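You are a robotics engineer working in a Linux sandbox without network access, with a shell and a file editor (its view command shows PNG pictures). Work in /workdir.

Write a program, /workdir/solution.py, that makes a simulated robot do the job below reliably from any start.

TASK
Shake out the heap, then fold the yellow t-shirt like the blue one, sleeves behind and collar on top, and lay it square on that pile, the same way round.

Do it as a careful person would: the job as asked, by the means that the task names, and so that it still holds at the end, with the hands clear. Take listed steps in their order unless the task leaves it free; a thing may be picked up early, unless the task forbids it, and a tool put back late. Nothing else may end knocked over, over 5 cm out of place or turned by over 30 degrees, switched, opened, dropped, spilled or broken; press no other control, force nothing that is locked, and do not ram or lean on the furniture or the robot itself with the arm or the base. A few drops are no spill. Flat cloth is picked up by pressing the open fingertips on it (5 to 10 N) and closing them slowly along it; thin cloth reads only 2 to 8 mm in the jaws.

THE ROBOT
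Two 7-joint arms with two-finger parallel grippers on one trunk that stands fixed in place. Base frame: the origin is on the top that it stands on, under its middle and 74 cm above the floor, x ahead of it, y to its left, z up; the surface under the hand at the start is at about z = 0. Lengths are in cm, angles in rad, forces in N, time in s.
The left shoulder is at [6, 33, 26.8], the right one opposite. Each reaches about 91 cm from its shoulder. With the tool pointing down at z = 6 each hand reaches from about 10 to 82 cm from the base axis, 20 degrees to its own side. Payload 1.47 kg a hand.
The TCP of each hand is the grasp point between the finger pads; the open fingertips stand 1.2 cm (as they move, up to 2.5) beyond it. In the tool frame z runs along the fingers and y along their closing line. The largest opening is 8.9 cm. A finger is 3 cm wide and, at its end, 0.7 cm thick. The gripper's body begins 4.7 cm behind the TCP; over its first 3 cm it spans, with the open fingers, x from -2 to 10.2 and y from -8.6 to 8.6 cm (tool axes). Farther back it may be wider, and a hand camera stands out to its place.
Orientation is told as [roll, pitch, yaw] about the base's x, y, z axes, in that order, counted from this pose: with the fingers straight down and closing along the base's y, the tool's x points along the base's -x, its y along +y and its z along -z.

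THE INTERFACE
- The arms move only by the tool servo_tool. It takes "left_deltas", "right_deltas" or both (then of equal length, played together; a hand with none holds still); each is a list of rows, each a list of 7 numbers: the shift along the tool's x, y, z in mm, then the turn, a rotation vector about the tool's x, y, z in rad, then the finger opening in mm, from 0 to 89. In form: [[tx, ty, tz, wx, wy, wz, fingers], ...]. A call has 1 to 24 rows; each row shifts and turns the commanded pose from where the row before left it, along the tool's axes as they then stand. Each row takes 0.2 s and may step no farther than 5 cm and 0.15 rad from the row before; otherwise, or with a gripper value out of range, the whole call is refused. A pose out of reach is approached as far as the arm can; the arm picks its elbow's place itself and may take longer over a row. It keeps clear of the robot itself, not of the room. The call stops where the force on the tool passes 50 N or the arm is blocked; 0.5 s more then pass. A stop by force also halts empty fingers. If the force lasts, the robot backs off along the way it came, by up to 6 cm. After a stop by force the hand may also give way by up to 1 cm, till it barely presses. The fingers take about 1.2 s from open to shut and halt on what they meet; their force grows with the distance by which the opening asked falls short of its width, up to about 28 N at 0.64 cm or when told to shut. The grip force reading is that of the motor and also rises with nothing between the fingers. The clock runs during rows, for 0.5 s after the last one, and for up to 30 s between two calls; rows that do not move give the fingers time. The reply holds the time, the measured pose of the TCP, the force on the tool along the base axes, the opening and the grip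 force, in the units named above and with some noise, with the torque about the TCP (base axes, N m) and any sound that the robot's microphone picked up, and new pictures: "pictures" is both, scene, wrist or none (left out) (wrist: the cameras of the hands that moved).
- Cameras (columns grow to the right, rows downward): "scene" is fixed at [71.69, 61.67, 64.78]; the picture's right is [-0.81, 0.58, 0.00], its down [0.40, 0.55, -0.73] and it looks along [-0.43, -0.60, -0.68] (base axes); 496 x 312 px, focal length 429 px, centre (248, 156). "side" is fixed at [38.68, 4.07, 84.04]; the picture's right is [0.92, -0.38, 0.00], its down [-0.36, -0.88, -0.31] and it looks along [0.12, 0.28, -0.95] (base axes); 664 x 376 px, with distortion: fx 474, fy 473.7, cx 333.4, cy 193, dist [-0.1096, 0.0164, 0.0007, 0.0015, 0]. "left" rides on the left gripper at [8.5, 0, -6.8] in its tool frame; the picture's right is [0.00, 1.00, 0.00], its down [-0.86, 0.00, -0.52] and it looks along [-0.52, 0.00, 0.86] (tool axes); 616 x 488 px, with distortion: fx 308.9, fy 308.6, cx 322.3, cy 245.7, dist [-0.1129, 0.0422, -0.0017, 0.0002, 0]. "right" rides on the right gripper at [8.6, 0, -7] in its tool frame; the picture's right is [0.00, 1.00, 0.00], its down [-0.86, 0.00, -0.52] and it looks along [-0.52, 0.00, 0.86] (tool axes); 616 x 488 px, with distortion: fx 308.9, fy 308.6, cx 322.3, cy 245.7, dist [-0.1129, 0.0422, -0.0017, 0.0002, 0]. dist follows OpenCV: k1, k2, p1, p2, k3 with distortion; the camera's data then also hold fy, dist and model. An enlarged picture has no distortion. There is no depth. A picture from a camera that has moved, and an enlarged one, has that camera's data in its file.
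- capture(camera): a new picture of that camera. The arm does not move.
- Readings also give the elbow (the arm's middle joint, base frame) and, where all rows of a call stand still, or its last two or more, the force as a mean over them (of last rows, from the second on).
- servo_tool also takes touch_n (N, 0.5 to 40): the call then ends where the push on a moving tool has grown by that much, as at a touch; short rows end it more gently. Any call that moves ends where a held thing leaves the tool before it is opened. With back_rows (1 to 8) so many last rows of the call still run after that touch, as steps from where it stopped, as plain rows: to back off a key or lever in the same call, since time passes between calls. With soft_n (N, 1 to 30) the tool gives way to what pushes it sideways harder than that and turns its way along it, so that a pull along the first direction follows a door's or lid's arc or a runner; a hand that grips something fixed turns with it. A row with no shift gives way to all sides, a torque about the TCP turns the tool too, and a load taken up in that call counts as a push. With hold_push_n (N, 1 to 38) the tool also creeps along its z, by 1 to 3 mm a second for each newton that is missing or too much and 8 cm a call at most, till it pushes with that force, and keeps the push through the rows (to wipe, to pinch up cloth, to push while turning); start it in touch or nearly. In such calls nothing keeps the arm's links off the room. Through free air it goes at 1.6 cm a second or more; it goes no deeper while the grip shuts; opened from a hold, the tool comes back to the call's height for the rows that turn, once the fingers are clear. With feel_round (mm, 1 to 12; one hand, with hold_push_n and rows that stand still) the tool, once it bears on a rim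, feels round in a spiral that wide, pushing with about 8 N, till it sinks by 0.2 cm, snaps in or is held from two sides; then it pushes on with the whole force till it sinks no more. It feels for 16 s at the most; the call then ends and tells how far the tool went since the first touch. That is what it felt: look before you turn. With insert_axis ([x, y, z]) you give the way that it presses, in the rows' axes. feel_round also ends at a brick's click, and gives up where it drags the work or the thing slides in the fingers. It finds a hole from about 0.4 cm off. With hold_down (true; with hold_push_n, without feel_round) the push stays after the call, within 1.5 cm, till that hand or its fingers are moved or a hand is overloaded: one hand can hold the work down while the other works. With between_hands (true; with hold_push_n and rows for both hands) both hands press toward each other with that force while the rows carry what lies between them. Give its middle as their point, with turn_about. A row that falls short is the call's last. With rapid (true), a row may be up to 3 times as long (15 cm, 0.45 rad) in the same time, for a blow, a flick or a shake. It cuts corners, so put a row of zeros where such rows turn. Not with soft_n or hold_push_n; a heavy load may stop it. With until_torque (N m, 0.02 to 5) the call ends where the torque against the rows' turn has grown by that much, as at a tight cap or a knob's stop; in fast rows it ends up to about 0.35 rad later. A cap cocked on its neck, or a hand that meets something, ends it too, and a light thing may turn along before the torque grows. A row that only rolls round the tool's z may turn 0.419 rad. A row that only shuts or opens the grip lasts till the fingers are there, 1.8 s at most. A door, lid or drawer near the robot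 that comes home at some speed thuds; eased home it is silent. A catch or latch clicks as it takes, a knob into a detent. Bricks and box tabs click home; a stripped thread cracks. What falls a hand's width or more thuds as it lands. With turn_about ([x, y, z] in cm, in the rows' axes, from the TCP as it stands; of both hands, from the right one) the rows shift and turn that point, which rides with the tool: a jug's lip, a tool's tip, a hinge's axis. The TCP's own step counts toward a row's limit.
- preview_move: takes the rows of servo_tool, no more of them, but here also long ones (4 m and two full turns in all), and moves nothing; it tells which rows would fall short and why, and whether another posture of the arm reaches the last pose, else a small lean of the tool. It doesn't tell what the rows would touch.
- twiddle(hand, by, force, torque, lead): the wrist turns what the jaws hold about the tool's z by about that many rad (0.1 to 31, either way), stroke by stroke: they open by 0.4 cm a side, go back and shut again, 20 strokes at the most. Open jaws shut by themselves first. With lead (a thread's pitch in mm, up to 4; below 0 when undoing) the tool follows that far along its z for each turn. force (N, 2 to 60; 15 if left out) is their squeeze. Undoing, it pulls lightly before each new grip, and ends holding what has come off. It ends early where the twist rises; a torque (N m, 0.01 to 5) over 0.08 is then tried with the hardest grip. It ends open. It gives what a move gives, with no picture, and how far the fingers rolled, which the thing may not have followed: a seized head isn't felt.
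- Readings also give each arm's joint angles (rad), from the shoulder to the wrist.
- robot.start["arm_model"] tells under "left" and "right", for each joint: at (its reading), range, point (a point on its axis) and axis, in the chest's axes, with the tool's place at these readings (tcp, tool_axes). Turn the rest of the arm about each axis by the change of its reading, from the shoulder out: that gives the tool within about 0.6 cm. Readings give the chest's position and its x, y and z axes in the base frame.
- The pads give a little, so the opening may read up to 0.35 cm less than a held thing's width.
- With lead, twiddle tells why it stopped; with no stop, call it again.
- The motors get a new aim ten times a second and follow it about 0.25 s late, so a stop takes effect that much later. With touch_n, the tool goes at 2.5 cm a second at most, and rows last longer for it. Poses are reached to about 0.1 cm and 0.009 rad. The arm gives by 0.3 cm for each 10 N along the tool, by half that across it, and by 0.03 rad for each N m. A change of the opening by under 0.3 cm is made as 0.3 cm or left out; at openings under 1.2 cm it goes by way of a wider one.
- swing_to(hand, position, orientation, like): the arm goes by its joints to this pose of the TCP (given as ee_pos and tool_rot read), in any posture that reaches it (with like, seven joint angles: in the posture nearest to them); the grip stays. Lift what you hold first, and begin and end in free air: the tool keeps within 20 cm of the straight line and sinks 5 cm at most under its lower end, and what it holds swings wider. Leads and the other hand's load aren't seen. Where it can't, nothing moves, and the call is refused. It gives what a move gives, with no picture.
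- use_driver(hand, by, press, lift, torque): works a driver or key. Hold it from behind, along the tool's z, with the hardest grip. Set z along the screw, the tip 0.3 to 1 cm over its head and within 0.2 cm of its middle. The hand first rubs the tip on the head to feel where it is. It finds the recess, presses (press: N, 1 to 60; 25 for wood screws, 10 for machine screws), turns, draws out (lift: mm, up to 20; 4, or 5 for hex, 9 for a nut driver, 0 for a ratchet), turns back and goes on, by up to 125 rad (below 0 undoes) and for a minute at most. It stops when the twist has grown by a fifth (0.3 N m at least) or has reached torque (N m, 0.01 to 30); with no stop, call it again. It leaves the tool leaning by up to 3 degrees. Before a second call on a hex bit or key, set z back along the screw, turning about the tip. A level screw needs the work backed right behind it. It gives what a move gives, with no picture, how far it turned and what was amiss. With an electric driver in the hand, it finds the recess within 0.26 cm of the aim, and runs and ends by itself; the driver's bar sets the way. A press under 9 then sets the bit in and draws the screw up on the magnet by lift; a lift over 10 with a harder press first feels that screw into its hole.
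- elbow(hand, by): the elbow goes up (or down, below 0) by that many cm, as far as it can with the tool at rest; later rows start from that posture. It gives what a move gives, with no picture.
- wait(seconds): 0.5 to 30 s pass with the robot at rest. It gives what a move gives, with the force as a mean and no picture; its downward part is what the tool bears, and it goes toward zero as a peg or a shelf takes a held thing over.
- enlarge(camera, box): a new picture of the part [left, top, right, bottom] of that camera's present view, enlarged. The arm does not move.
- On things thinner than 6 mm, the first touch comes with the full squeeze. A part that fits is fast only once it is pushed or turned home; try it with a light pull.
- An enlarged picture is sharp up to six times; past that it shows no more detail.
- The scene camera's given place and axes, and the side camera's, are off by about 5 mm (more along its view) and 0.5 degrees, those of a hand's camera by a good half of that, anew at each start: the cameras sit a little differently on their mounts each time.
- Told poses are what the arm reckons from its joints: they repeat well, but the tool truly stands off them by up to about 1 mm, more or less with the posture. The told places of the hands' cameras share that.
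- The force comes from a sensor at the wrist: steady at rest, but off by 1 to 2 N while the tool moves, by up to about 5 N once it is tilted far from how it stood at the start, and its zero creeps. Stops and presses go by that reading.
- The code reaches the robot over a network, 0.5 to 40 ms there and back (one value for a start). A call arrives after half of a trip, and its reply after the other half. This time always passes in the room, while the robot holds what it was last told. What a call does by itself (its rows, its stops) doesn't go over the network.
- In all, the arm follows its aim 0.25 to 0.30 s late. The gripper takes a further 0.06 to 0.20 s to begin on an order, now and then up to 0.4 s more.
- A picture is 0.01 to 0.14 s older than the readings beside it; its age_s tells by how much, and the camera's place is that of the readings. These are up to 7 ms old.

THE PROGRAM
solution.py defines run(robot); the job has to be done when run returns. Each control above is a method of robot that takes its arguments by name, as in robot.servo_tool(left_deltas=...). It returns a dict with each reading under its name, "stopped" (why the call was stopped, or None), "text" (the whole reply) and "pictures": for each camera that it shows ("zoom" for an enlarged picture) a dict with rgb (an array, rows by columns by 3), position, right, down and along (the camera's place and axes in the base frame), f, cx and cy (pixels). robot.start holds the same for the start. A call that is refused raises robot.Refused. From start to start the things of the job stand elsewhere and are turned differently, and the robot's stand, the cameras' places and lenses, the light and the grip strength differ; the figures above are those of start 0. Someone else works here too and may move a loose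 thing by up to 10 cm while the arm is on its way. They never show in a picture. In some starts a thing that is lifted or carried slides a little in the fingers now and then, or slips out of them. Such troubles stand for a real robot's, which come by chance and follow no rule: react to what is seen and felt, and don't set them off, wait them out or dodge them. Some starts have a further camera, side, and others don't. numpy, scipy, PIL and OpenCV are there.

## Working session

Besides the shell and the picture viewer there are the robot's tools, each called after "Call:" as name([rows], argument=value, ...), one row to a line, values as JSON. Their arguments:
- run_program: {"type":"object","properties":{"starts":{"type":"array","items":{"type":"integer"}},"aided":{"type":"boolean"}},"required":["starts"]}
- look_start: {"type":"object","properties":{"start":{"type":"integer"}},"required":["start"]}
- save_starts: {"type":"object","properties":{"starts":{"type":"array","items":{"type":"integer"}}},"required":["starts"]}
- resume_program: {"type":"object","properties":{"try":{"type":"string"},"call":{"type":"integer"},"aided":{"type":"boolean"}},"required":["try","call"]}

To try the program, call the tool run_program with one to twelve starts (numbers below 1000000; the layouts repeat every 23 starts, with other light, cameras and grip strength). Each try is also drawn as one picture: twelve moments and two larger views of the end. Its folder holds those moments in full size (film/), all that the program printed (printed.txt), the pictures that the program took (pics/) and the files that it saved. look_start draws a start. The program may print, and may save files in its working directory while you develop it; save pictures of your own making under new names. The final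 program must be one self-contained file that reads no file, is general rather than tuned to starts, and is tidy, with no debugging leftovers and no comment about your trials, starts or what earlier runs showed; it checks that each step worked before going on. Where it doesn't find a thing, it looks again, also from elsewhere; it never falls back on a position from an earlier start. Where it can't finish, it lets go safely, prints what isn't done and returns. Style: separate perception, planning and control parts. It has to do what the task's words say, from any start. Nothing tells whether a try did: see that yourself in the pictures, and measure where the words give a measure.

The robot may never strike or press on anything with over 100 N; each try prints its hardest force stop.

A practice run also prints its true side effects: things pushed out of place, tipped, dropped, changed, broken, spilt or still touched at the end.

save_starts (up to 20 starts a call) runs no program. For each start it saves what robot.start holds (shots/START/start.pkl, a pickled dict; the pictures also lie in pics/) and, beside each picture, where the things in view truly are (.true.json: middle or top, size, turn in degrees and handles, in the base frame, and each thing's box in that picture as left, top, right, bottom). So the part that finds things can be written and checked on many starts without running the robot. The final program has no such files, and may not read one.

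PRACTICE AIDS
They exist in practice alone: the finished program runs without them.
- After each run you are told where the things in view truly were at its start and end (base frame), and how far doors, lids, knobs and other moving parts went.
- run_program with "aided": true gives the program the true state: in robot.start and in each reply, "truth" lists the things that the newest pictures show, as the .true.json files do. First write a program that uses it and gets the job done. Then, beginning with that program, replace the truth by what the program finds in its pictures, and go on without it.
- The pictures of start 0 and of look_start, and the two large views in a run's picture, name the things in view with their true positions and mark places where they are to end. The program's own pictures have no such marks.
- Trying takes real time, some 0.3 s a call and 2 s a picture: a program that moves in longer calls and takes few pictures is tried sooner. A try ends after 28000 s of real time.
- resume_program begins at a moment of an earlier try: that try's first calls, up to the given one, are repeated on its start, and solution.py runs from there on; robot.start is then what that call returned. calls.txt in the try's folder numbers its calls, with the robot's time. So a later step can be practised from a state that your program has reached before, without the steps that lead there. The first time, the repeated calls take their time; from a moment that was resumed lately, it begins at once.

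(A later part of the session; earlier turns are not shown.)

View /workdir/start0/pics/000_scene.png

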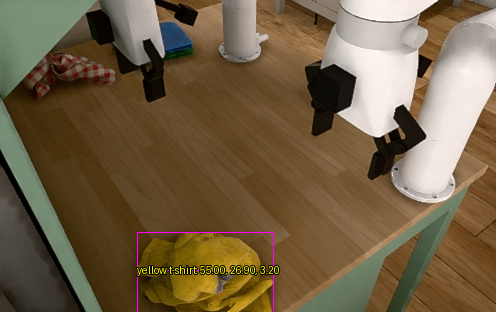

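```bash
cd /workdir && ls runs | tr '\n' ' '; ls view; cat dev/rows.py dev/sheet.py dev/mock.py; ls runs/007_start0; cat runs/007_start0/log.txt | cut -c1-220 | head -80
```

```text
003_start8 004_start8 005_start1 005_start11 005_start8 005_start9 006_start0 006_start10 006_start12 006_start13 006_start14 006_start15 006_start2 006_start3 006_start4 006_start5 006_start6 006_start7 007_start0 007_start1 007_start10 007_start11 007_start2 007_start3 007_start4 007_start5 007_start6 007_start7 007_start8 007_start9 a.png
m_scene0.png
m_scene1.png
m_side0.png
m_side1.png
import sys,glob,re,cv2,numpy as np
# rows.py out runprefix pattern [scale] [crop y0 y1 x0 x1] [starts]
out,pre,pat=sys.argv[1:4]; sc=float(sys.argv[4]) if len(sys.argv)>4 else 0.5
crop=[int(v) for v in sys.argv[5].split(',')] if len(sys.argv)>5 and sys.argv[5] else [30,370,80,480]
ds=sorted(glob.glob('runs/'+pre+'*'),key=lambda d:(d.split('_')[0],int(re.findall(r'start(\d+)',d)[0])))
if len(sys.argv)>6: ds=[d for d in ds if re.findall(r'start(\d+)',d)[0] in sys.argv[6].split(',')]
ims=[]
for d in ds:
    for f in sorted(glob.glob(d+'/v*.png')):
        if re.search(pat,f.split('/')[-1]):
            im=cv2.imread(f)[crop[0]:crop[1],crop[2]:crop[3]]; im=cv2.resize(im,None,fx=sc,fy=sc,interpolation=cv2.INTER_AREA if sc<1 else cv2.INTER_CUBIC)
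            cv2.putText(im,re.findall(r'start(\d+)',d)[0]+' '+f.split('/')[-1][1:-4],(3,13),0,0.45,(255,255,255),1); ims.append(im)
c=max(1,1600//ims[0].shape[1])
while len(ims)%c: ims.append(ims[0]*0)
cv2.imwrite('view/'+out+'.png',np.vstack([np.hstack(ims[i:i+c]) for i in range(0,len(ims),c)]))
import sys, glob, numpy as np, cv2
def sheet(files,out,cols=3,w=500):
    ims=[]
    for f in files:
        im=cv2.imread(f); h=int(w*0.8)
        s=min(w/im.shape[1],h/im.shape[0]); im=cv2.resize(im,None,fx=s,fy=s,interpolation=cv2.INTER_AREA)
        c=np.zeros((h,w,3),np.uint8); c[:im.shape[0],:im.shape[1]]=im[:h,:w]
        cv2.putText(c,f.split('/')[-1][:-4] if len(set(x.split('/')[1] for x in files))==1 else f.split('/')[1]+' '+f.split('/')[-1][:-4],(4,16),0,0.5,(255,0,255),1); ims.append(c)
    while len(ims)%cols: ims.append(np.zeros_like(ims[0]))
    cv2.imwrite(out,np.vstack([np.hstack(ims[i:i+cols]) for i in range(0,len(ims),cols)]))
if __name__=='__main__':
    sheet(sys.argv[4:],sys.argv[1],int(sys.argv[2]),int(sys.argv[3]))
"""kinematic stand-in: checks rows, reach, shelf; draws a fixed polygon"""
import sys, os, pickle, json, numpy as np, cv2, shutil
from scipy.spatial.transform import Rotation as Rot
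src=open('/workdir/solution.py').read()
st=int(sys.argv[1]) if len(sys.argv)>1 else 8
d=f'/tmp/mock_start{st}'; shutil.rmtree(d,ignore_errors=True); os.makedirs(d); os.chdir(d)
G={'__name__':'sol'}; exec(compile(src,'/workdir/solution.py','exec'),G)
D=np.diag([-1.,1,-1])
half=[(0,0),(14,0),(14,24),(19.5,22.5),(23.5,31),(14,37),(6,39.5),(0,38.5)]
poly=np.array(half+[(-x,y) for x,y in half[-2:0:-1]],float)
SH=np.stack([57-poly[:,1],poly[:,0]+3],1)
class Refused(Exception): pass
class Mock:
    Refused=Refused
    def __init__(s):
        s.start=pickle.load(open(f'/workdir/shots/{st%23}/start.pkl','rb')); s.r={k:v for k,v in s.start.items() if k not in('pictures','arm_model')}
        s.arm={h:G['Arm'](s.start['arm_model'][h],np.array([0,0,26.8])) for h in('left','right')}
        s.r['truth']=[{'name':'yellow t-shirt','own_corners':[[57,17,0],[57,-11,0],[26,26.5,0],[26,-20.5,0]],'neck':[18,3,0],'lies_open':1,'centre':[38,3,0]}]; s.n=0; s.start['truth']=s.r['truth']
    def pose(s,h): return np.array(s.r[h+'_ee_pos'],float),Rot.from_euler('xyz',s.r[h+'_tool_rot']).as_matrix()@D
    def set(s,h,p,R): s.r[h+'_ee_pos']=list(p); s.r[h+'_tool_rot']=list(Rot.from_matrix(R@D).as_euler('xyz'))
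    def check(s,h,p,R,warn):
        q,e=s.arm[h].posture(p,R); s.r[h+'_joint angles']=list(q)
        tcp,T,P,A=s.arm[h].forward(q)
        if e>0.3: warn.setdefault(h+' reach',(p.round(1),R[:,2].round(2),round(e,1),q.round(2)))
        if abs(q[6])>2.85: warn.setdefault(h+' q7',(p.round(1),q.round(2)))
        if q[3]>2.95: warn.setdefault(h+' q4',(p.round(1),q.round(2)))
        balls=[(p+R@[0,0,-27],5.5),(P[4],6),(p+R@[8.5,0,-7.5],3),(p+R@[0,0,-12],5.5),(p+R@[0,0,-20],5),((P[3]+P[4])/2,6),(P[3],7)]
        for c,r in balls:
            if np.hypot(max(0,50.5-c[0]),max(0,62-c[2]))<r: warn.setdefault(h+' shelf',(p.round(1),c.round(1)))
            if c[0]+r>71: warn.setdefault(h+' wall',(p.round(1),c.round(1)))
            if c[2]-r<0: warn.setdefault(h+' table',(p.round(1),c.round(1)))
            if c[2]+r>82: warn.setdefault(h+' high',(p.round(1),c.round(1)))
            if np.hypot(c[0],c[1])<r+6: warn.setdefault(h+' pole',(p.round(1),c.round(1)))
        s.balls[h]=balls
        if len(s.balls)==2:
            m=min(np.linalg.norm(a-b)-ra-rb for a,ra in s.balls['left'] for b,rb in s.balls['right'])
            if m<1: warn.setdefault('arms',(h,p.round(1),round(m,1)))
    balls={}
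    def rep(s,dt,**k):
        s.n+=1; s.r['t']+=dt; return dict(s.r,stopped=None,text='',**k)
    def servo_tool(s,left_deltas=None,right_deltas=None,rapid=False,**kw):
        warn={}; rows={h:r for h,r in(('left',left_deltas),('right',right_deltas)) if r}
        n=len(next(iter(rows.values()))); assert 1<=n<=24 and all(len(r)==n for r in rows.values())
        json.dumps(kw)
        for i in range(n):
            for h,rr in rows.items():
                r=rr[i]; k=3 if rapid else 1; p,R=s.pose(h)
                if np.linalg.norm(r[:3])>50*k or np.linalg.norm(r[3:6])>0.15*k or not 0<=r[6]<=89: raise Refused(f'row {i} {h} {np.round(r,3)}')
                p=p+R@r[:3]/10; R=R@Rot.from_rotvec(r[3:6]).as_matrix(); s.set(h,p,R); s.r[h+'_width']=max(r[6]/10,0.45); s.r[h+'_grasp_force']=25 if r[6]<3 else 0
                if i%2==(n-1)%2: s.check(h,p,R,warn)
        for k,v in warn.items(): print('call',s.n+1,k,*v)
        return s.rep(n*0.2+0.5)
    def swing_to(s,hand,position,orientation,like=None):
        s.set(hand,np.array(position),Rot.from_euler('xyz',orientation).as_matrix()@D); w={}; s.check(hand,*s.pose(hand),w)
        for k,v in w.items(): print('swing',k,*v)
        return s.rep(4)
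    def wait(s,seconds): return s.rep(seconds)
    def preview_move(s,**k): return s.rep(0)
    def capture(s,camera):
        pic=dict(s.start['pictures'][camera])
        if camera in s.arm:
            p,R=s.pose(camera); pic.update(position=p+R@[8.5,0,-6.8],right=R@[0,1,0],down=R@[-.856,0,-.517],along=R@[-.517,0,.856])
            im=np.zeros_like(pic['rgb']); im[:]=(180,145,110)
            for P,z,c in((SH,0.3,(200,160,30)),(np.array([[17,-31],[38,-31],[38,-35],[36.5,-39.5],[38,-44],[38,-48],[17,-48.]]),4,(60,120,200))):
                P=np.vstack([np.linspace(a,b,8) for a,b in zip(P,np.roll(P,-1,0))])
                uv=G['project'](pic,np.c_[P,np.full(len(P),z)]); uv=uv[uv[:,0]>-3e3]
                if len(uv)>2: cv2.fillPoly(im,[uv.astype(np.int32)],c)
            pic['rgb']=im
        return s.rep(0.05,pictures={camera:pic})
m=Mock(); G['run'](m); print('done calls',m.n,'t',round(m.r['t']))
calls.txt
film
film.png
log.txt
pics
printed.txt
solution.py
v01_heap.pkl
v01_heap.png
v02_tail.pkl
v02_tail.png
v03_tail.pkl
v03_tail.png
v04_lay1.pkl
v04_lay1.png
v05_lay2.pkl
v05_lay2.png
v06_lay3.pkl
v06_lay3.png
#1 servo 8  t=2.4 w=2 r p 35.9,-22.0,30.0 F -0.1,0.1,0.0 w 8.87 g 0 q 0.3,-0.6,0.0,2.3,0.0,1.4,-2.8 
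#2 swing 0 {'hand': 'right'} t=5.7 w=6 r p 28.9,-42.0,30.2 F 0.1,0.2,0.0 w 8.87 g 0 q -0.4,-1.2,-0.1,2.8,0.1,1.2,-0.5 
#3 pic right [[47.2, 27.6, 0.1], [54.4, 27.3, 0.1], [58.4, 16.3, 0.1], [50.8, 35.3, 0.1]] [63.0, 23.3, 0.5] 0.2
pile [26.86, -48.81]
#4 swing 0 {'hand': 'left'} t=10.1 w=13 l p 40.8,24.3,31.1 F 0.1,-0.2,-0.5 w 8.87 g 0 q 0.2,-1.0,0.2,2.9,-0.2,0.5,0.4 
#5 pic left [[47.2, 27.6, 0.1], [54.4, 27.3, 0.1], [58.4, 16.3, 0.1], [50.8, 35.3, 0.1]] [63.0, 23.3, 0.5] 0.2
#6 servo 4  t=11.8 w=17 l p 49.6,27.0,21.4 F 0.1,0.0,-0.4 w 8.87 g 0 q 0.0,-0.4,0.1,2.7,-0.3,0.2,0.4 
#7 pic left [[47.2, 27.6, 0.1], [54.4, 27.3, 0.1], [58.4, 16.3, 0.1], [50.8, 35.3, 0.1]] [63.0, 23.3, 0.5] 0.2
tip [58.2, 15.4] [0.2, 0.98]
#8 servo 19  t=16.4 w=35 l p 58.5,17.4,2.9 F 0.3,0.0,0.3 w 3.96 g 0 q 0.2,0.5,0.1,1.9,-0.1,0.7,-1.4 
#9 servo 4 {'hold_push_n': 7} t=19.6 w=75 l p 58.8,17.2,2.7 F 0.0,0.3,7.4 w 0.48 g 27 q 0.2,0.5,0.1,1.9,-0.1,0.7,-1.4 
#10 servo 19  t=23.9 w=138 l p 36.0,-14.5,55.8 F 0.6,0.5,-1.2 w 0.44 g 28 q 0.3,-0.4,0.6,1.9,0.4,0.5,-0.2 | r p 30.1,-40.0,30.0 F -0.1,-0.2,-0.1 w 8.87 g 0 q -0.4,-0.9,0.0,2.6,0.1,1.4,-0.4 
#11 servo 10 {'rapid': True} t=26.5 w=166 l p 35.9,-14.6,55.8 F 0.6,0.1,-0.9 w 0.44 g 28 q 0.3,-0.4,0.6,1.9,0.4,0.5,-0.2 
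#12 servo 20  t=31.2 w=229 l p 40.1,24.2,5.0 F 0.5,-0.1,-0.1 w 0.44 g 28 q 0.0,-0.0,0.2,2.7,0.0,0.5,-1.3 
#13 servo 7  t=33.1 w=253 r p 35.6,-12.3,27.8 F -0.2,0.1,-0.1 w 8.87 g 0 q -0.1,-1.0,0.8,2.6,0.6,0.9,0.2 
#14 pic right [[43.9, -9.8, 0.2], [41.0, 10.7, 0.7], [40.1, 22.9, 3.0], [34.3, -9.8, 1.9]] [38.3, 7.9, 3.5] 0.33
tail [44.0, -12.39] [-0.07, 1.0] 36.79
#15 servo 18  t=37.5 w=321 r p 44.0,-10.2,2.8 F 0.0,0.2,0.9 w 4.00 g 0 q -0.2,0.4,0.7,2.3,-0.4,0.6,-0.8 
#16 servo 4 {'hold_push_n': 7} t=40.1 w=351 r p 44.1,-10.2,2.8 F -0.4,0.8,6.7 w 0.77 g 24 q -0.1,0.4,0.7,2.3,-0.4,0.5,-0.8 
#17 servo 1  t=41.4 w=366 l p 40.1,24.2,5.0 F 0.4,0.2,0.0 w 4.44 g 0 q 0.0,-0.0,0.2,2.7,0.0,0.5,-1.3 
#18 servo 3  t=42.6 w=376 l p 40.1,24.2,14.0 F -0.3,0.0,0.0 w 4.44 g 0 q 0.1,-0.3,0.2,2.6,0.1,0.8,-1.4 
#19 servo 24  t=48.2 w=429 l p 30.0,40.0,30.0 F -0.1,0.2,-0.4 w 8.87 g 0 q -0.5,-0.9,0.1,2.6,0.1,1.4,-0.4 | r p 36.2,6.8,52.8 F 0.2,-0.2,-0.6 w 0.71 g 23 q -0.1,-0.7,0.7,2.1,1.0,0.8,-0.7 
#20 servo 1  t=48.9 w=437 l p 30.0,40.1,30.1 F 0.2,0.5,-0.3 w 8.87 g 0 q -0.5,-0.9,0.1,2.6,0.1,1.4,-0.4 | r p 36.0,9.2,56.0 F 0.2,-0.5,-0.5 w 0.71 g 23 q -0.1,-0.7,0.7,2.0,1.0,0.8,-0.6 
#21 servo 10 {'rapid': True} t=51.5 w=459 r p 36.0,9.2,56.0 F 0.2,0.3,-0.7 w 0.71 g 22 q -0.1,-0.7,0.7,2.0,1.0,0.8,-0.6 
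#22 servo 20  t=56.1 w=496 r p 40.1,-30.0,5.2 F -0.1,0.0,0.3 w 0.71 g 23 q -0.5,-0.1,0.6,2.7,0.1,0.5,-1.5 
#23 servo 9  t=58.6 w=520 l p 35.7,6.6,27.9 F -0.2,-0.1,-0.2 w 8.87 g 0 q -0.3,-1.0,0.9,2.5,0.7,1.0,0.3 
#24 pic left [[39.9, -29.0, 2.2], [38.9, -9.2, 0.1], [47.0, 10.2, 0.4], [34.4, -6.8, 0.1]] [45.4, 2.8, 0.2] 0.39
tail [36.8, 11.79] [0.41, -0.91] 41.88
#25 servo 15  t=62.3 w=556 l p 37.7,9.9,2.8 F 0.0,0.0,1.0 w 4.00 g 0 q -0.4,0.3,1.0,2.5,-0.5,0.5,-0.1 
#26 servo 4 {'hold_push_n': 7} t=65.1 w=588 l p 37.8,9.8,2.8 F -1.0,-0.8,7.8 w 0.48 g 17 q -0.4,0.3,1.0,2.5,-0.5,0.5,-0.1 
#27 servo 10  t=67.7 w=619 l p 32.0,16.2,36.7 F 0.3,-0.1,-0.6 w 0.48 g 18 q -0.3,-0.7,0.5,2.1,0.4,1.6,-1.0 | r p 31.8,-22.0,37.0 F -0.2,0.2,-0.3 w 0.71 g 22 q -0.4,-0.8,0.5,2.2,0.3,1.7,-1.5 
#28 servo 12 {'touch_n': 2.5} t=70.1 w=642 l p 32.0,19.9,36.8 F 0.1,-2.0,-0.6 w 0.48 g 17 q -0.3,-0.7,0.5,2.2,0.3,1.6,-1.1 | r p 31.8,-25.6,37.0 F -0.4,2.2,-0.2 w 0.71 g 22 q -0.4,-0.8,0.4,2.2,0.3,1.7,-1.6 STOP stopped i
span 45.03
#29 servo 1  t=70.8 w=650 l p 30.0,19.7,36.9 F 0.3,-1.7,-0.7 w 0.48 g 17 q -0.3,-0.8,0.4,2.2,0.3,1.7,-1.1 | r p 30.0,-25.4,37.0 F -0.1,1.8,-0.4 w 0.71 g 23 q -0.4,-0.8,0.4,2.2,0.3,1.7,-1.6 
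#30 servo 10 {'rapid': True} t=73.4 w=683 l p 30.1,19.7,36.9 F 0.0,-1.6,-0.6 w 0.48 g 17 q -0.3,-0.8,0.5,2.2,0.3,1.7,-1.1 | r p 30.0,-25.3,37.0 F -0.1,1.7,-0.2 w 0.71 g 22 q -0.4,-0.8,0.4,2.2,0.3,1.7,-1.6 
#31 servo 19  t=77.9 w=744 l p 54.0,19.6,3.2 F -1.8,-1.3,5.6 w 0.48 g 17 q -0.5,0.6,0.8,2.1,-0.6,0.7,-0.5 | r p 54.0,-25.2,3.1 F -1.4,2.0,4.2 w 0.71 g 23 q -0.6,0.5,0.8,2.1,-0.6,0.7,-0.9 
#32 servo 1  t=80.1 w=776 l p 54.0,19.7,3.3 F 0.2,0.0,0.2 w 4.49 g 0 q -0.5,0.6,0.8,2.1,-0.6,0.7,-0.5 | r p 54.1,-25.2,3.1 F -0.3,0.1,0.0 w 4.52 g 0 q -0.6,0.5,0.8,2.1,-0.6,0.7,-0.9 
#33 servo 21  t=84.9 w=793 l p 33.1,-2.9,43.6 F 0.4,0.1,-0.4 w 8.87 g 0 q -0.7,-1.0,0.9,1.8,0.7,1.6,0.3 | r p 29.7,-40.1,29.7 F -0.1,0.3,-0.2 w 8.87 g 0 q -1.1,-1.1,0.5,2.5,0.5,1.6,-0.9 
#34 pic left [[54.1, -23.6, 0.1], [35.4, -10.1, 0.2], [48.1, 20.2, 0.9], [32.9, -6.9, 0.7]] [48.0, 14.1, 0.6] 0.47
#35 servo 16  t=88.8 w=806 l p 49.3,18.2,2.9 F -0.9,0.6,4.2 w 4.00 g 0 q -1.8,-0.6,2.1,2.2,0.8,0.7,-1.3 | r p 34.8,-6.4,2.9 F 0.3,0.1,0.1 w 3.96 g 0 q -0.9,-1.1,1.7,2.4,1.3,1.2,-0.3 
#36 servo 4 {'hold_push_n': 7} t=95.0 w=880 l p 49.4,18.2,2.9 F 1.0,0.4,6.1 w 0.36 g 28 q -1.8,-0.6,2.1,2.2,0.8,0.7,-1.3 | r p 34.9,-6.5,2.8 F 1.1,-0.7,6.0 w 0.44 g 7 q -0.9,-1.1,1.7,2.4,1.3,1.2,-0.3 
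#37 servo 11  t=97.8 w=912 l p 32.1,10.7,36.7 F 0.3,-0.2,-0.6 w 0.36 g 28 q -0.6,-0.8,0.8,2.0,0.6,1.8,-0.5 | r p 32.1,-16.2,36.7 F 0.0,0.2,-0.3 w 0.44 g 6 q -0.7,-0.9,0.7,2.1,0.5,1.8,-0.8 
#38 servo 12 {'touch_n': 2.5} t=100.8 w=935 l p 32.1,16.7,36.9 F -0.1,-0.5,-0.5 w 0.36 g 28 q -0.6,-0.9,0.7,2.1,0.5,1.8,-0.6 | r p 32.1,-22.3,36.6 F -0.2,0.7,-0.3 w 0.44 g 6 q -0.7,-0.9,0.6,2.2,0.5,1.8,-0.9 
span 38.51
#39 servo 1  t=101.5 w=942 l p 30.0,16.4,36.9 F -0.3,-0.1,-0.6 w 0.36 g 28 q -0.6,-0.9,0.6,2.2,0.5,1.8,-0.6 | r p 30.0,-22.1,37.1 F -0.1,0.5,-0.5 w 0.44 g 5 q -0.6,-1.0,0.6,2.2,0.5,1.8,-0.9 
#40 servo 10 {'rapid': True} t=104.1 w=967 l p 30.0,16.5,36.9 F -0.1,-0.1,-0.3 w 0.36 g 28 q -0.6,-0.9,0.6,2.1,0.5,1.8,-0.6 | r p 30.0,-22.0,37.1 F 0.0,0.3,-0.6 w 0.44 g 6 q -0.7,-1.0,0.6,2.2,0.5,1.8,-0.9 
#41 servo 19  t=108.5 w=1008 l p 54.0,16.4,3.2 F -1.5,0.4,3.9 w 0.36 g 28 q -1.7,-1.0,1.9,2.0,1.2,1.1,-0.9 | r p 54.1,-22.0,3.1 F -0.8,-0.1,0.7 w 0.44 g 6 q -1.8,-0.9,1.9,2.1,1.1,1.0,-1.2 
#42 servo 1  t=110.0 w=1021 l p 54.0,16.3,3.1 F 0.0,0.2,0.0 w 4.52 g 0 q -1.7,-1.0,1.9,2.0,1.2,1.1,-0.9 | r p 54.1,-22.1,3.1 F -0.2,0.1,-0.2 w 4.44 g 0 q -1.8,-0.9,1.9,2.1,1.1,1.0,-1.2 
#43 servo 16  t=113.8 w=1031 l p 33.2,-2.8,44.1 F 0.4,0.1,-0.4 w 8.84 g 0 q -0.7,-1.1,0.9,1.8,0.7,1.6,0.3 | r p 30.0,-40.0,30.1 F -0.1,0.0,-0.4 w 8.87 g 0 q -1.3,-1.1,0.5,2.5,0.6,1.6,-0.9 
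#44 pic left [[23.9, -19.1, 0.2], [25.6, 12.4, 0.2], [51.9, 17.8, 1.3], [53.2, -24.5, 2.5]] [46.3, -0.3, 0.6] 0.73
#45 servo 14  t=118.2 w=1042 l p 27.2,11.1,2.8 F 0.0,0.1,0.8 w 4.00 g 0 q -0.6,-0.8,1.6,2.7,1.2,0.9,-0.8 | r p 25.2,-17.6,2.8 F -0.2,-0.4,0.1 w 4.00 g 0 q 0.0,-0.3,0.8,3.0,0.6,0.5,-0.5 
#46 servo 4 {'hold_push_n': 7} t=124.4 w=1091 l p 27.3,10.9,2.8 F 0.2,-1.7,5.2 w 0.41 g 5 q -0.6,-0.8,1.6,2.7,1.2,0.9,-0.8 | r p 25.4,-17.5,2.7 F -0.7,1.8,6.7 w 0.44 g 7 q 0.0,-0.3,0.8,3.0,0.6,0.4,-0.5 
#47 servo 11  t=127.1 w=1107 l p 32.0,10.5,43.8 F -0.1,-0.1,-0.3 w 0.36 g 5 q -0.6,-0.7,0.8,1.8,0.5,1.9,-0.5 | r p 32.0,-16.2,43.7 F -0.3,0.2,-0.7 w 0.41 g 6 q -0.1,-0.6,0.4,1.9,0.2,1.8,-0.6 
#48 servo 12 {'touch_n': 2.5} t=128.8 w=1115 l p 32.0,12.3,43.8 F -0.2,-2.3,-0.7 w 0.36 g 3 q -0.6,-0.7,0.7,1.8,0.4,1.9,-0.5 | r p 32.0,-17.9,43.6 F -0.8,2.1,-0.7 w 0.44 g 7 q -0.1,-0.6,0.4,1.9,0.2,1.8,-0.6 STOP stopped 
span 29.68
#49 servo 1  t=129.6 w=1119 l p 30.0,12.0,44.0 F 0.4,-1.9,-0.2 w 0.36 g 4 q -0.5,-0.7,0.7,1.8,0.5,1.9,-0.5 | r p 30.0,-17.6,44.0 F -0.5,1.7,-0.7 w 0.44 g 6 q -0.0,-0.6,0.3,1.9,0.2,1.8,-0.6 
#50 servo 10 {'rapid': True} t=132.1 w=1135 l p 30.0,12.0,44.0 F 0.0,-1.3,-0.3 w 0.36 g 4 q -0.5,-0.7,0.7,1.8,0.5,1.9,-0.5 | r p 30.0,-17.6,44.0 F -0.5,1.5,-0.4 w 0.44 g 7 q -0.0,-0.6,0.3,1.9,0.2,1.8,-0.6 
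#51 servo 21  t=136.9 w=1158 l p 58.0,11.9,3.0 F -0.5,-2.1,1.6 w 0.36 g 4 q -1.9,-1.0,2.1,1.8,1.0,1.0,-0.9 | r p 58.1,-17.9,3.1 F -0.8,1.7,1.3 w 0.44 g 7 q -0.2,0.6,0.5,1.9,-0.4,0.7,-0.3 
#52 servo 1  t=138.5 w=1166 l p 58.0,12.0,3.0 F -0.2,0.4,0.5 w 4.49 g 0 q -1.9,-1.0,2.1,1.8,1.0,1.0,-0.9 | r p 58.1,-17.9,3.0 F 0.0,0.0,0.1 w 4.44 g 0 q -0.2,0.6,0.5,1.9,-0.4,0.7,-0.3 
#53 servo 17  t=142.4 w=1174 l p 33.1,-2.8,44.1 F -0.4,0.0,-0.3 w 8.87 g 0 q -0.7,-1.1,0.9,1.8,0.7,1.6,0.3 | r p 29.9,-39.9,30.0 F 0.1,0.1,0.0 w 8.84 g 0 q -0.7,-0.9,0.2,2.6,0.2,1.4,-0.6 
#54 pic left [[57.6, -19.2, 1.9], [55.8, 12.1, 0.7], [28.2, 18.5, 0.4], [27.5, -20.9, 1.6]] [22.8, -4.0, 0.2] 0.84
```

```bash
cd /workdir && python3 dev/rows.py a 007 'lay3' 1.0 && ls runs/006_start0/pics runs/006_start0 && cat runs/006_start0/solution.py | tail -30
```

```text
runs/006_start0:
calls.txt
film
film.png
log.txt
pics
printed.txt
solution.py

runs/006_start0/pics:
000_left.json
000_left.png
000_right.json
000_right.png
000_scene.json
000_scene.png
000_side.json
000_side.png
005_left.json
005_left.png
006_right.json
006_right.png
009_left.json
009_left.png
010_right.json
010_right.png
    except Exception as e:
        log("REFUSED", control, e); raise
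    s.n += 1
    if rep.get("truth"):
        for t in rep["truth"]:
            if t["name"].startswith("yellow"): s.truth = t
    l = s.reading
    f = lambda v, n=1: ",".join("%.*f" % (n, x) for x in v)
    if control in ("capture", "enlarge"):
        t = s.truth
        log("#%d pic %s" % (s.n, a.get("camera")), *([t["own_corners"], t["neck"], t["lies_open"]] if t else []))
    else:
        opts = {k: v for k, v in a.items() if not k.endswith("deltas") and k not in ("like", "orientation", "position")}
        n = len(a.get("left_deltas") or a.get("right_deltas") or [])
        hs = [h for h in HANDS if h + "_deltas" in a or a.get("hand") == h or control == "wait"]
        log("#%d %s %d %s t=%.1f w=%.0f" % (s.n, control[:5], n, opts or "", l["t"], _time.time() - _T0), " | ".join("%s p %s F %s w %.2f g %.0f q %s" % (h[0], f(l[h + "_ee_pos"]), f(l[h + "_contact_force"]), l[h + "_width"], l[h + "_grasp_force"], f(l[h + "_joint angles"])) for h in hs), ("STOP " + rep["stopped"][:110]) if rep.get("stopped") else "")
        for line in rep["text"].splitlines():
            if not line.startswith(("t:", "left", "right", "chest", "stopped")): log("     !", line[:200])
    return rep
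Hands.call = _logged
def run(robot):
    H = Hands(robot)
    try: log("file ok", _os.path.exists("/workdir/mk.sh"), _os.getcwd())
    except Exception as e: log(e)
    H.move({h: Pose(at((36, side_of(h) * 30), 32)) for h in ["right"]})
    H.swing("right", viewing_pose((32, -42, 40), (27, -42, 0)))
    H.swing("left", viewing_pose((36, 10, 55), (28, 10, 0)))
    H.picture("left"); H.picture("right")
    H.move({"right": viewing_pose((42, -28, 32), (25, -44, 0)), "left": viewing_pose((40, 22, 42), (52, 25, 0))})
    H.picture("left"); H.picture("right")
```

View /workdir/view/a.png

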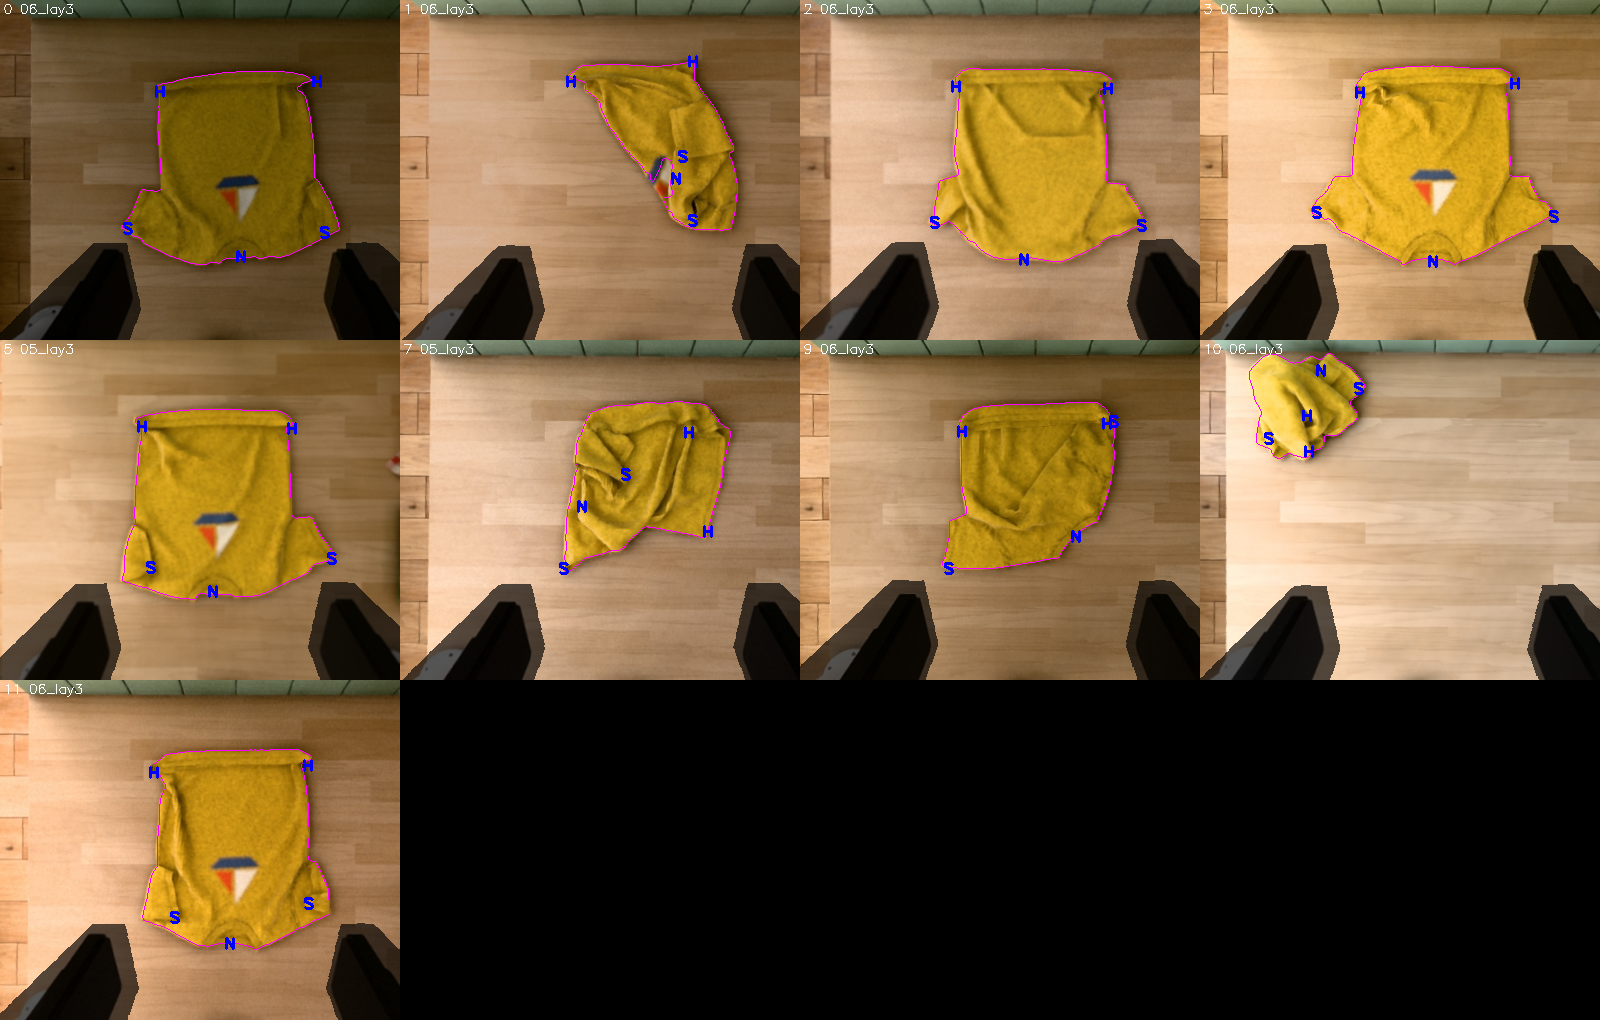

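```bash
cd /workdir && python3 dev/sheet.py view/a.png 3 530 runs/006_start0/pics/006_right.png runs/006_start0/pics/010_right.png runs/006_start3/pics/006_right.png runs/006_start3/pics/010_right.png runs/006_start5/pics/006_right.png runs/006_start5/pics/010_right.png; cat shots/0/pics/000_scene.true.json 2>/dev/null | head -120; ls shots/0 shots/0/pics
```

```text
{"time_s": 0.0, "things": [{"name": "yellow t-shirt", "centre": [55.0, 26.9, 3.2], "corners": [[57.9, 14.4, 0.8], [64.2, 21.0, 0.2], [49.6, 37.8, 0.3], [45.9, 33.4, 0.4]], "top_z": 11.1, "own_corners": [[47.2, 27.6, 0.1], [54.4, 27.3, 0.1], [58.4, 16.3, 0.1], [50.8, 35.3, 0.1]], "lies_open": 0.2, "neck": [63.0, 23.3, 0.5], "box": [137, 232, 273, 312]}]}shots/0:
pics
start.pkl

shots/0/pics:
000_left.json
000_left.png
000_left.true.json
000_right.json
000_right.png
000_right.true.json
000_scene.json
000_scene.png
000_scene.true.json
000_side.json
000_side.png
000_side.true.json
```

View /workdir/view/a.png

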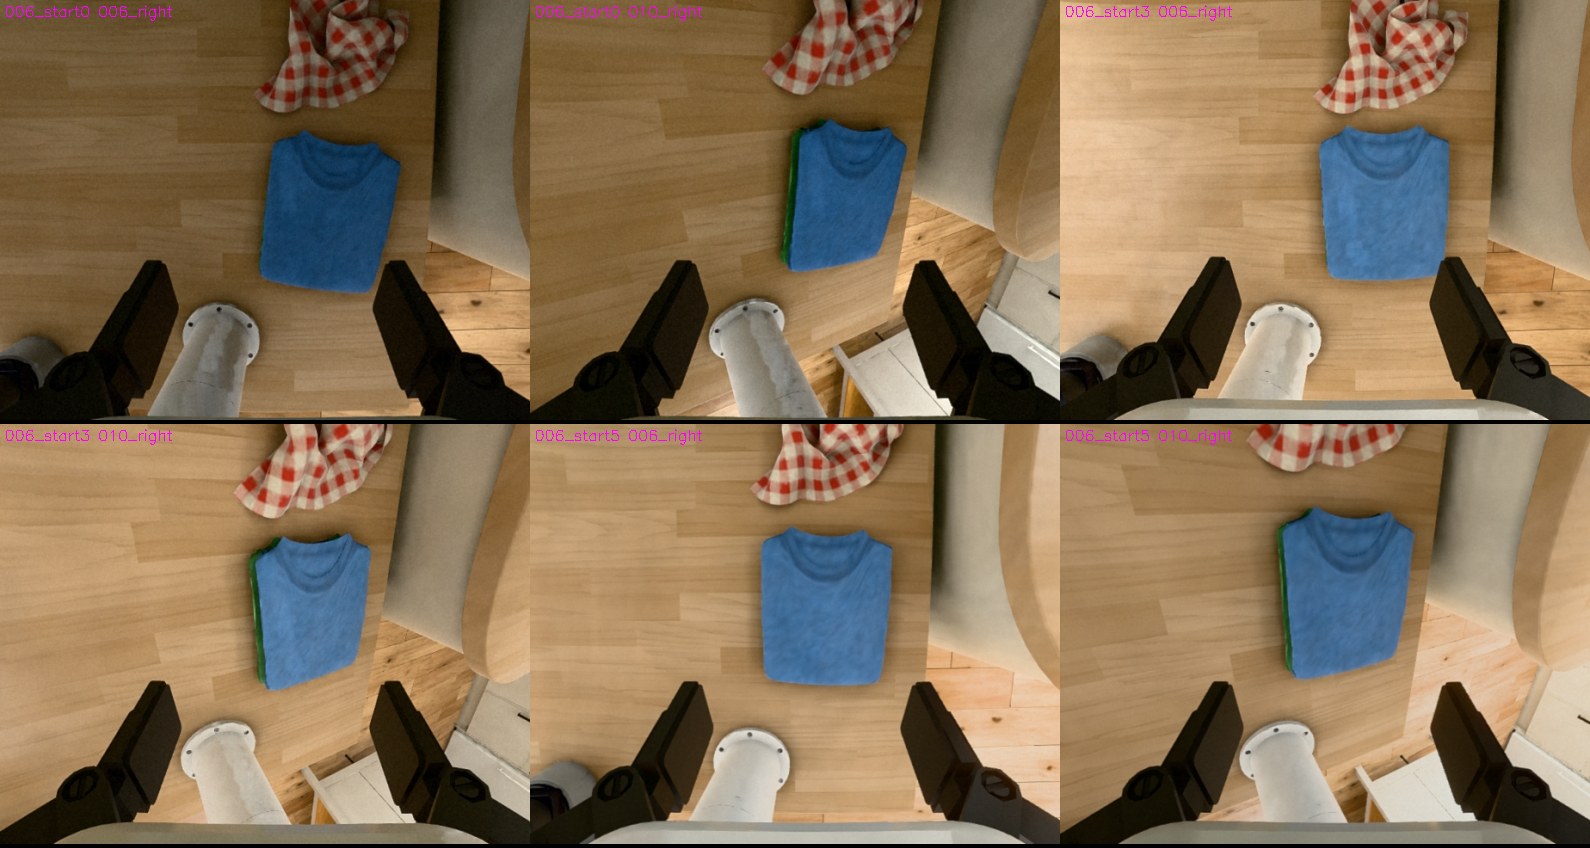

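```bash
cd /workdir && python3 dev/rows.py a 007 'heap' 2.0 20,220,80,280 && cat runs/007_start2/calls.txt | tail -5; cat runs/007_start3/calls.txt | tail -3;  cat runs/007_start0/calls.txt | tail -3; cat runs/007_start5/calls.txt | tail -3; cat runs/007_start11/calls.txt | tail -3
```

```text
49 130.6 s servo_tool
50 136.5 s servo_tool
51 137.8 s servo_tool
52 141.9 s servo_tool
53 141.9 s capture
52 136.9 s servo_tool
53 140.9 s servo_tool
54 140.9 s capture
52 138.5 s servo_tool
53 142.4 s servo_tool
54 142.4 s capture
42 116.1 s servo_tool
43 120.5 s servo_tool
44 120.5 s capture
52 135.9 s servo_tool
53 140.1 s servo_tool
54 140.1 s capture
```

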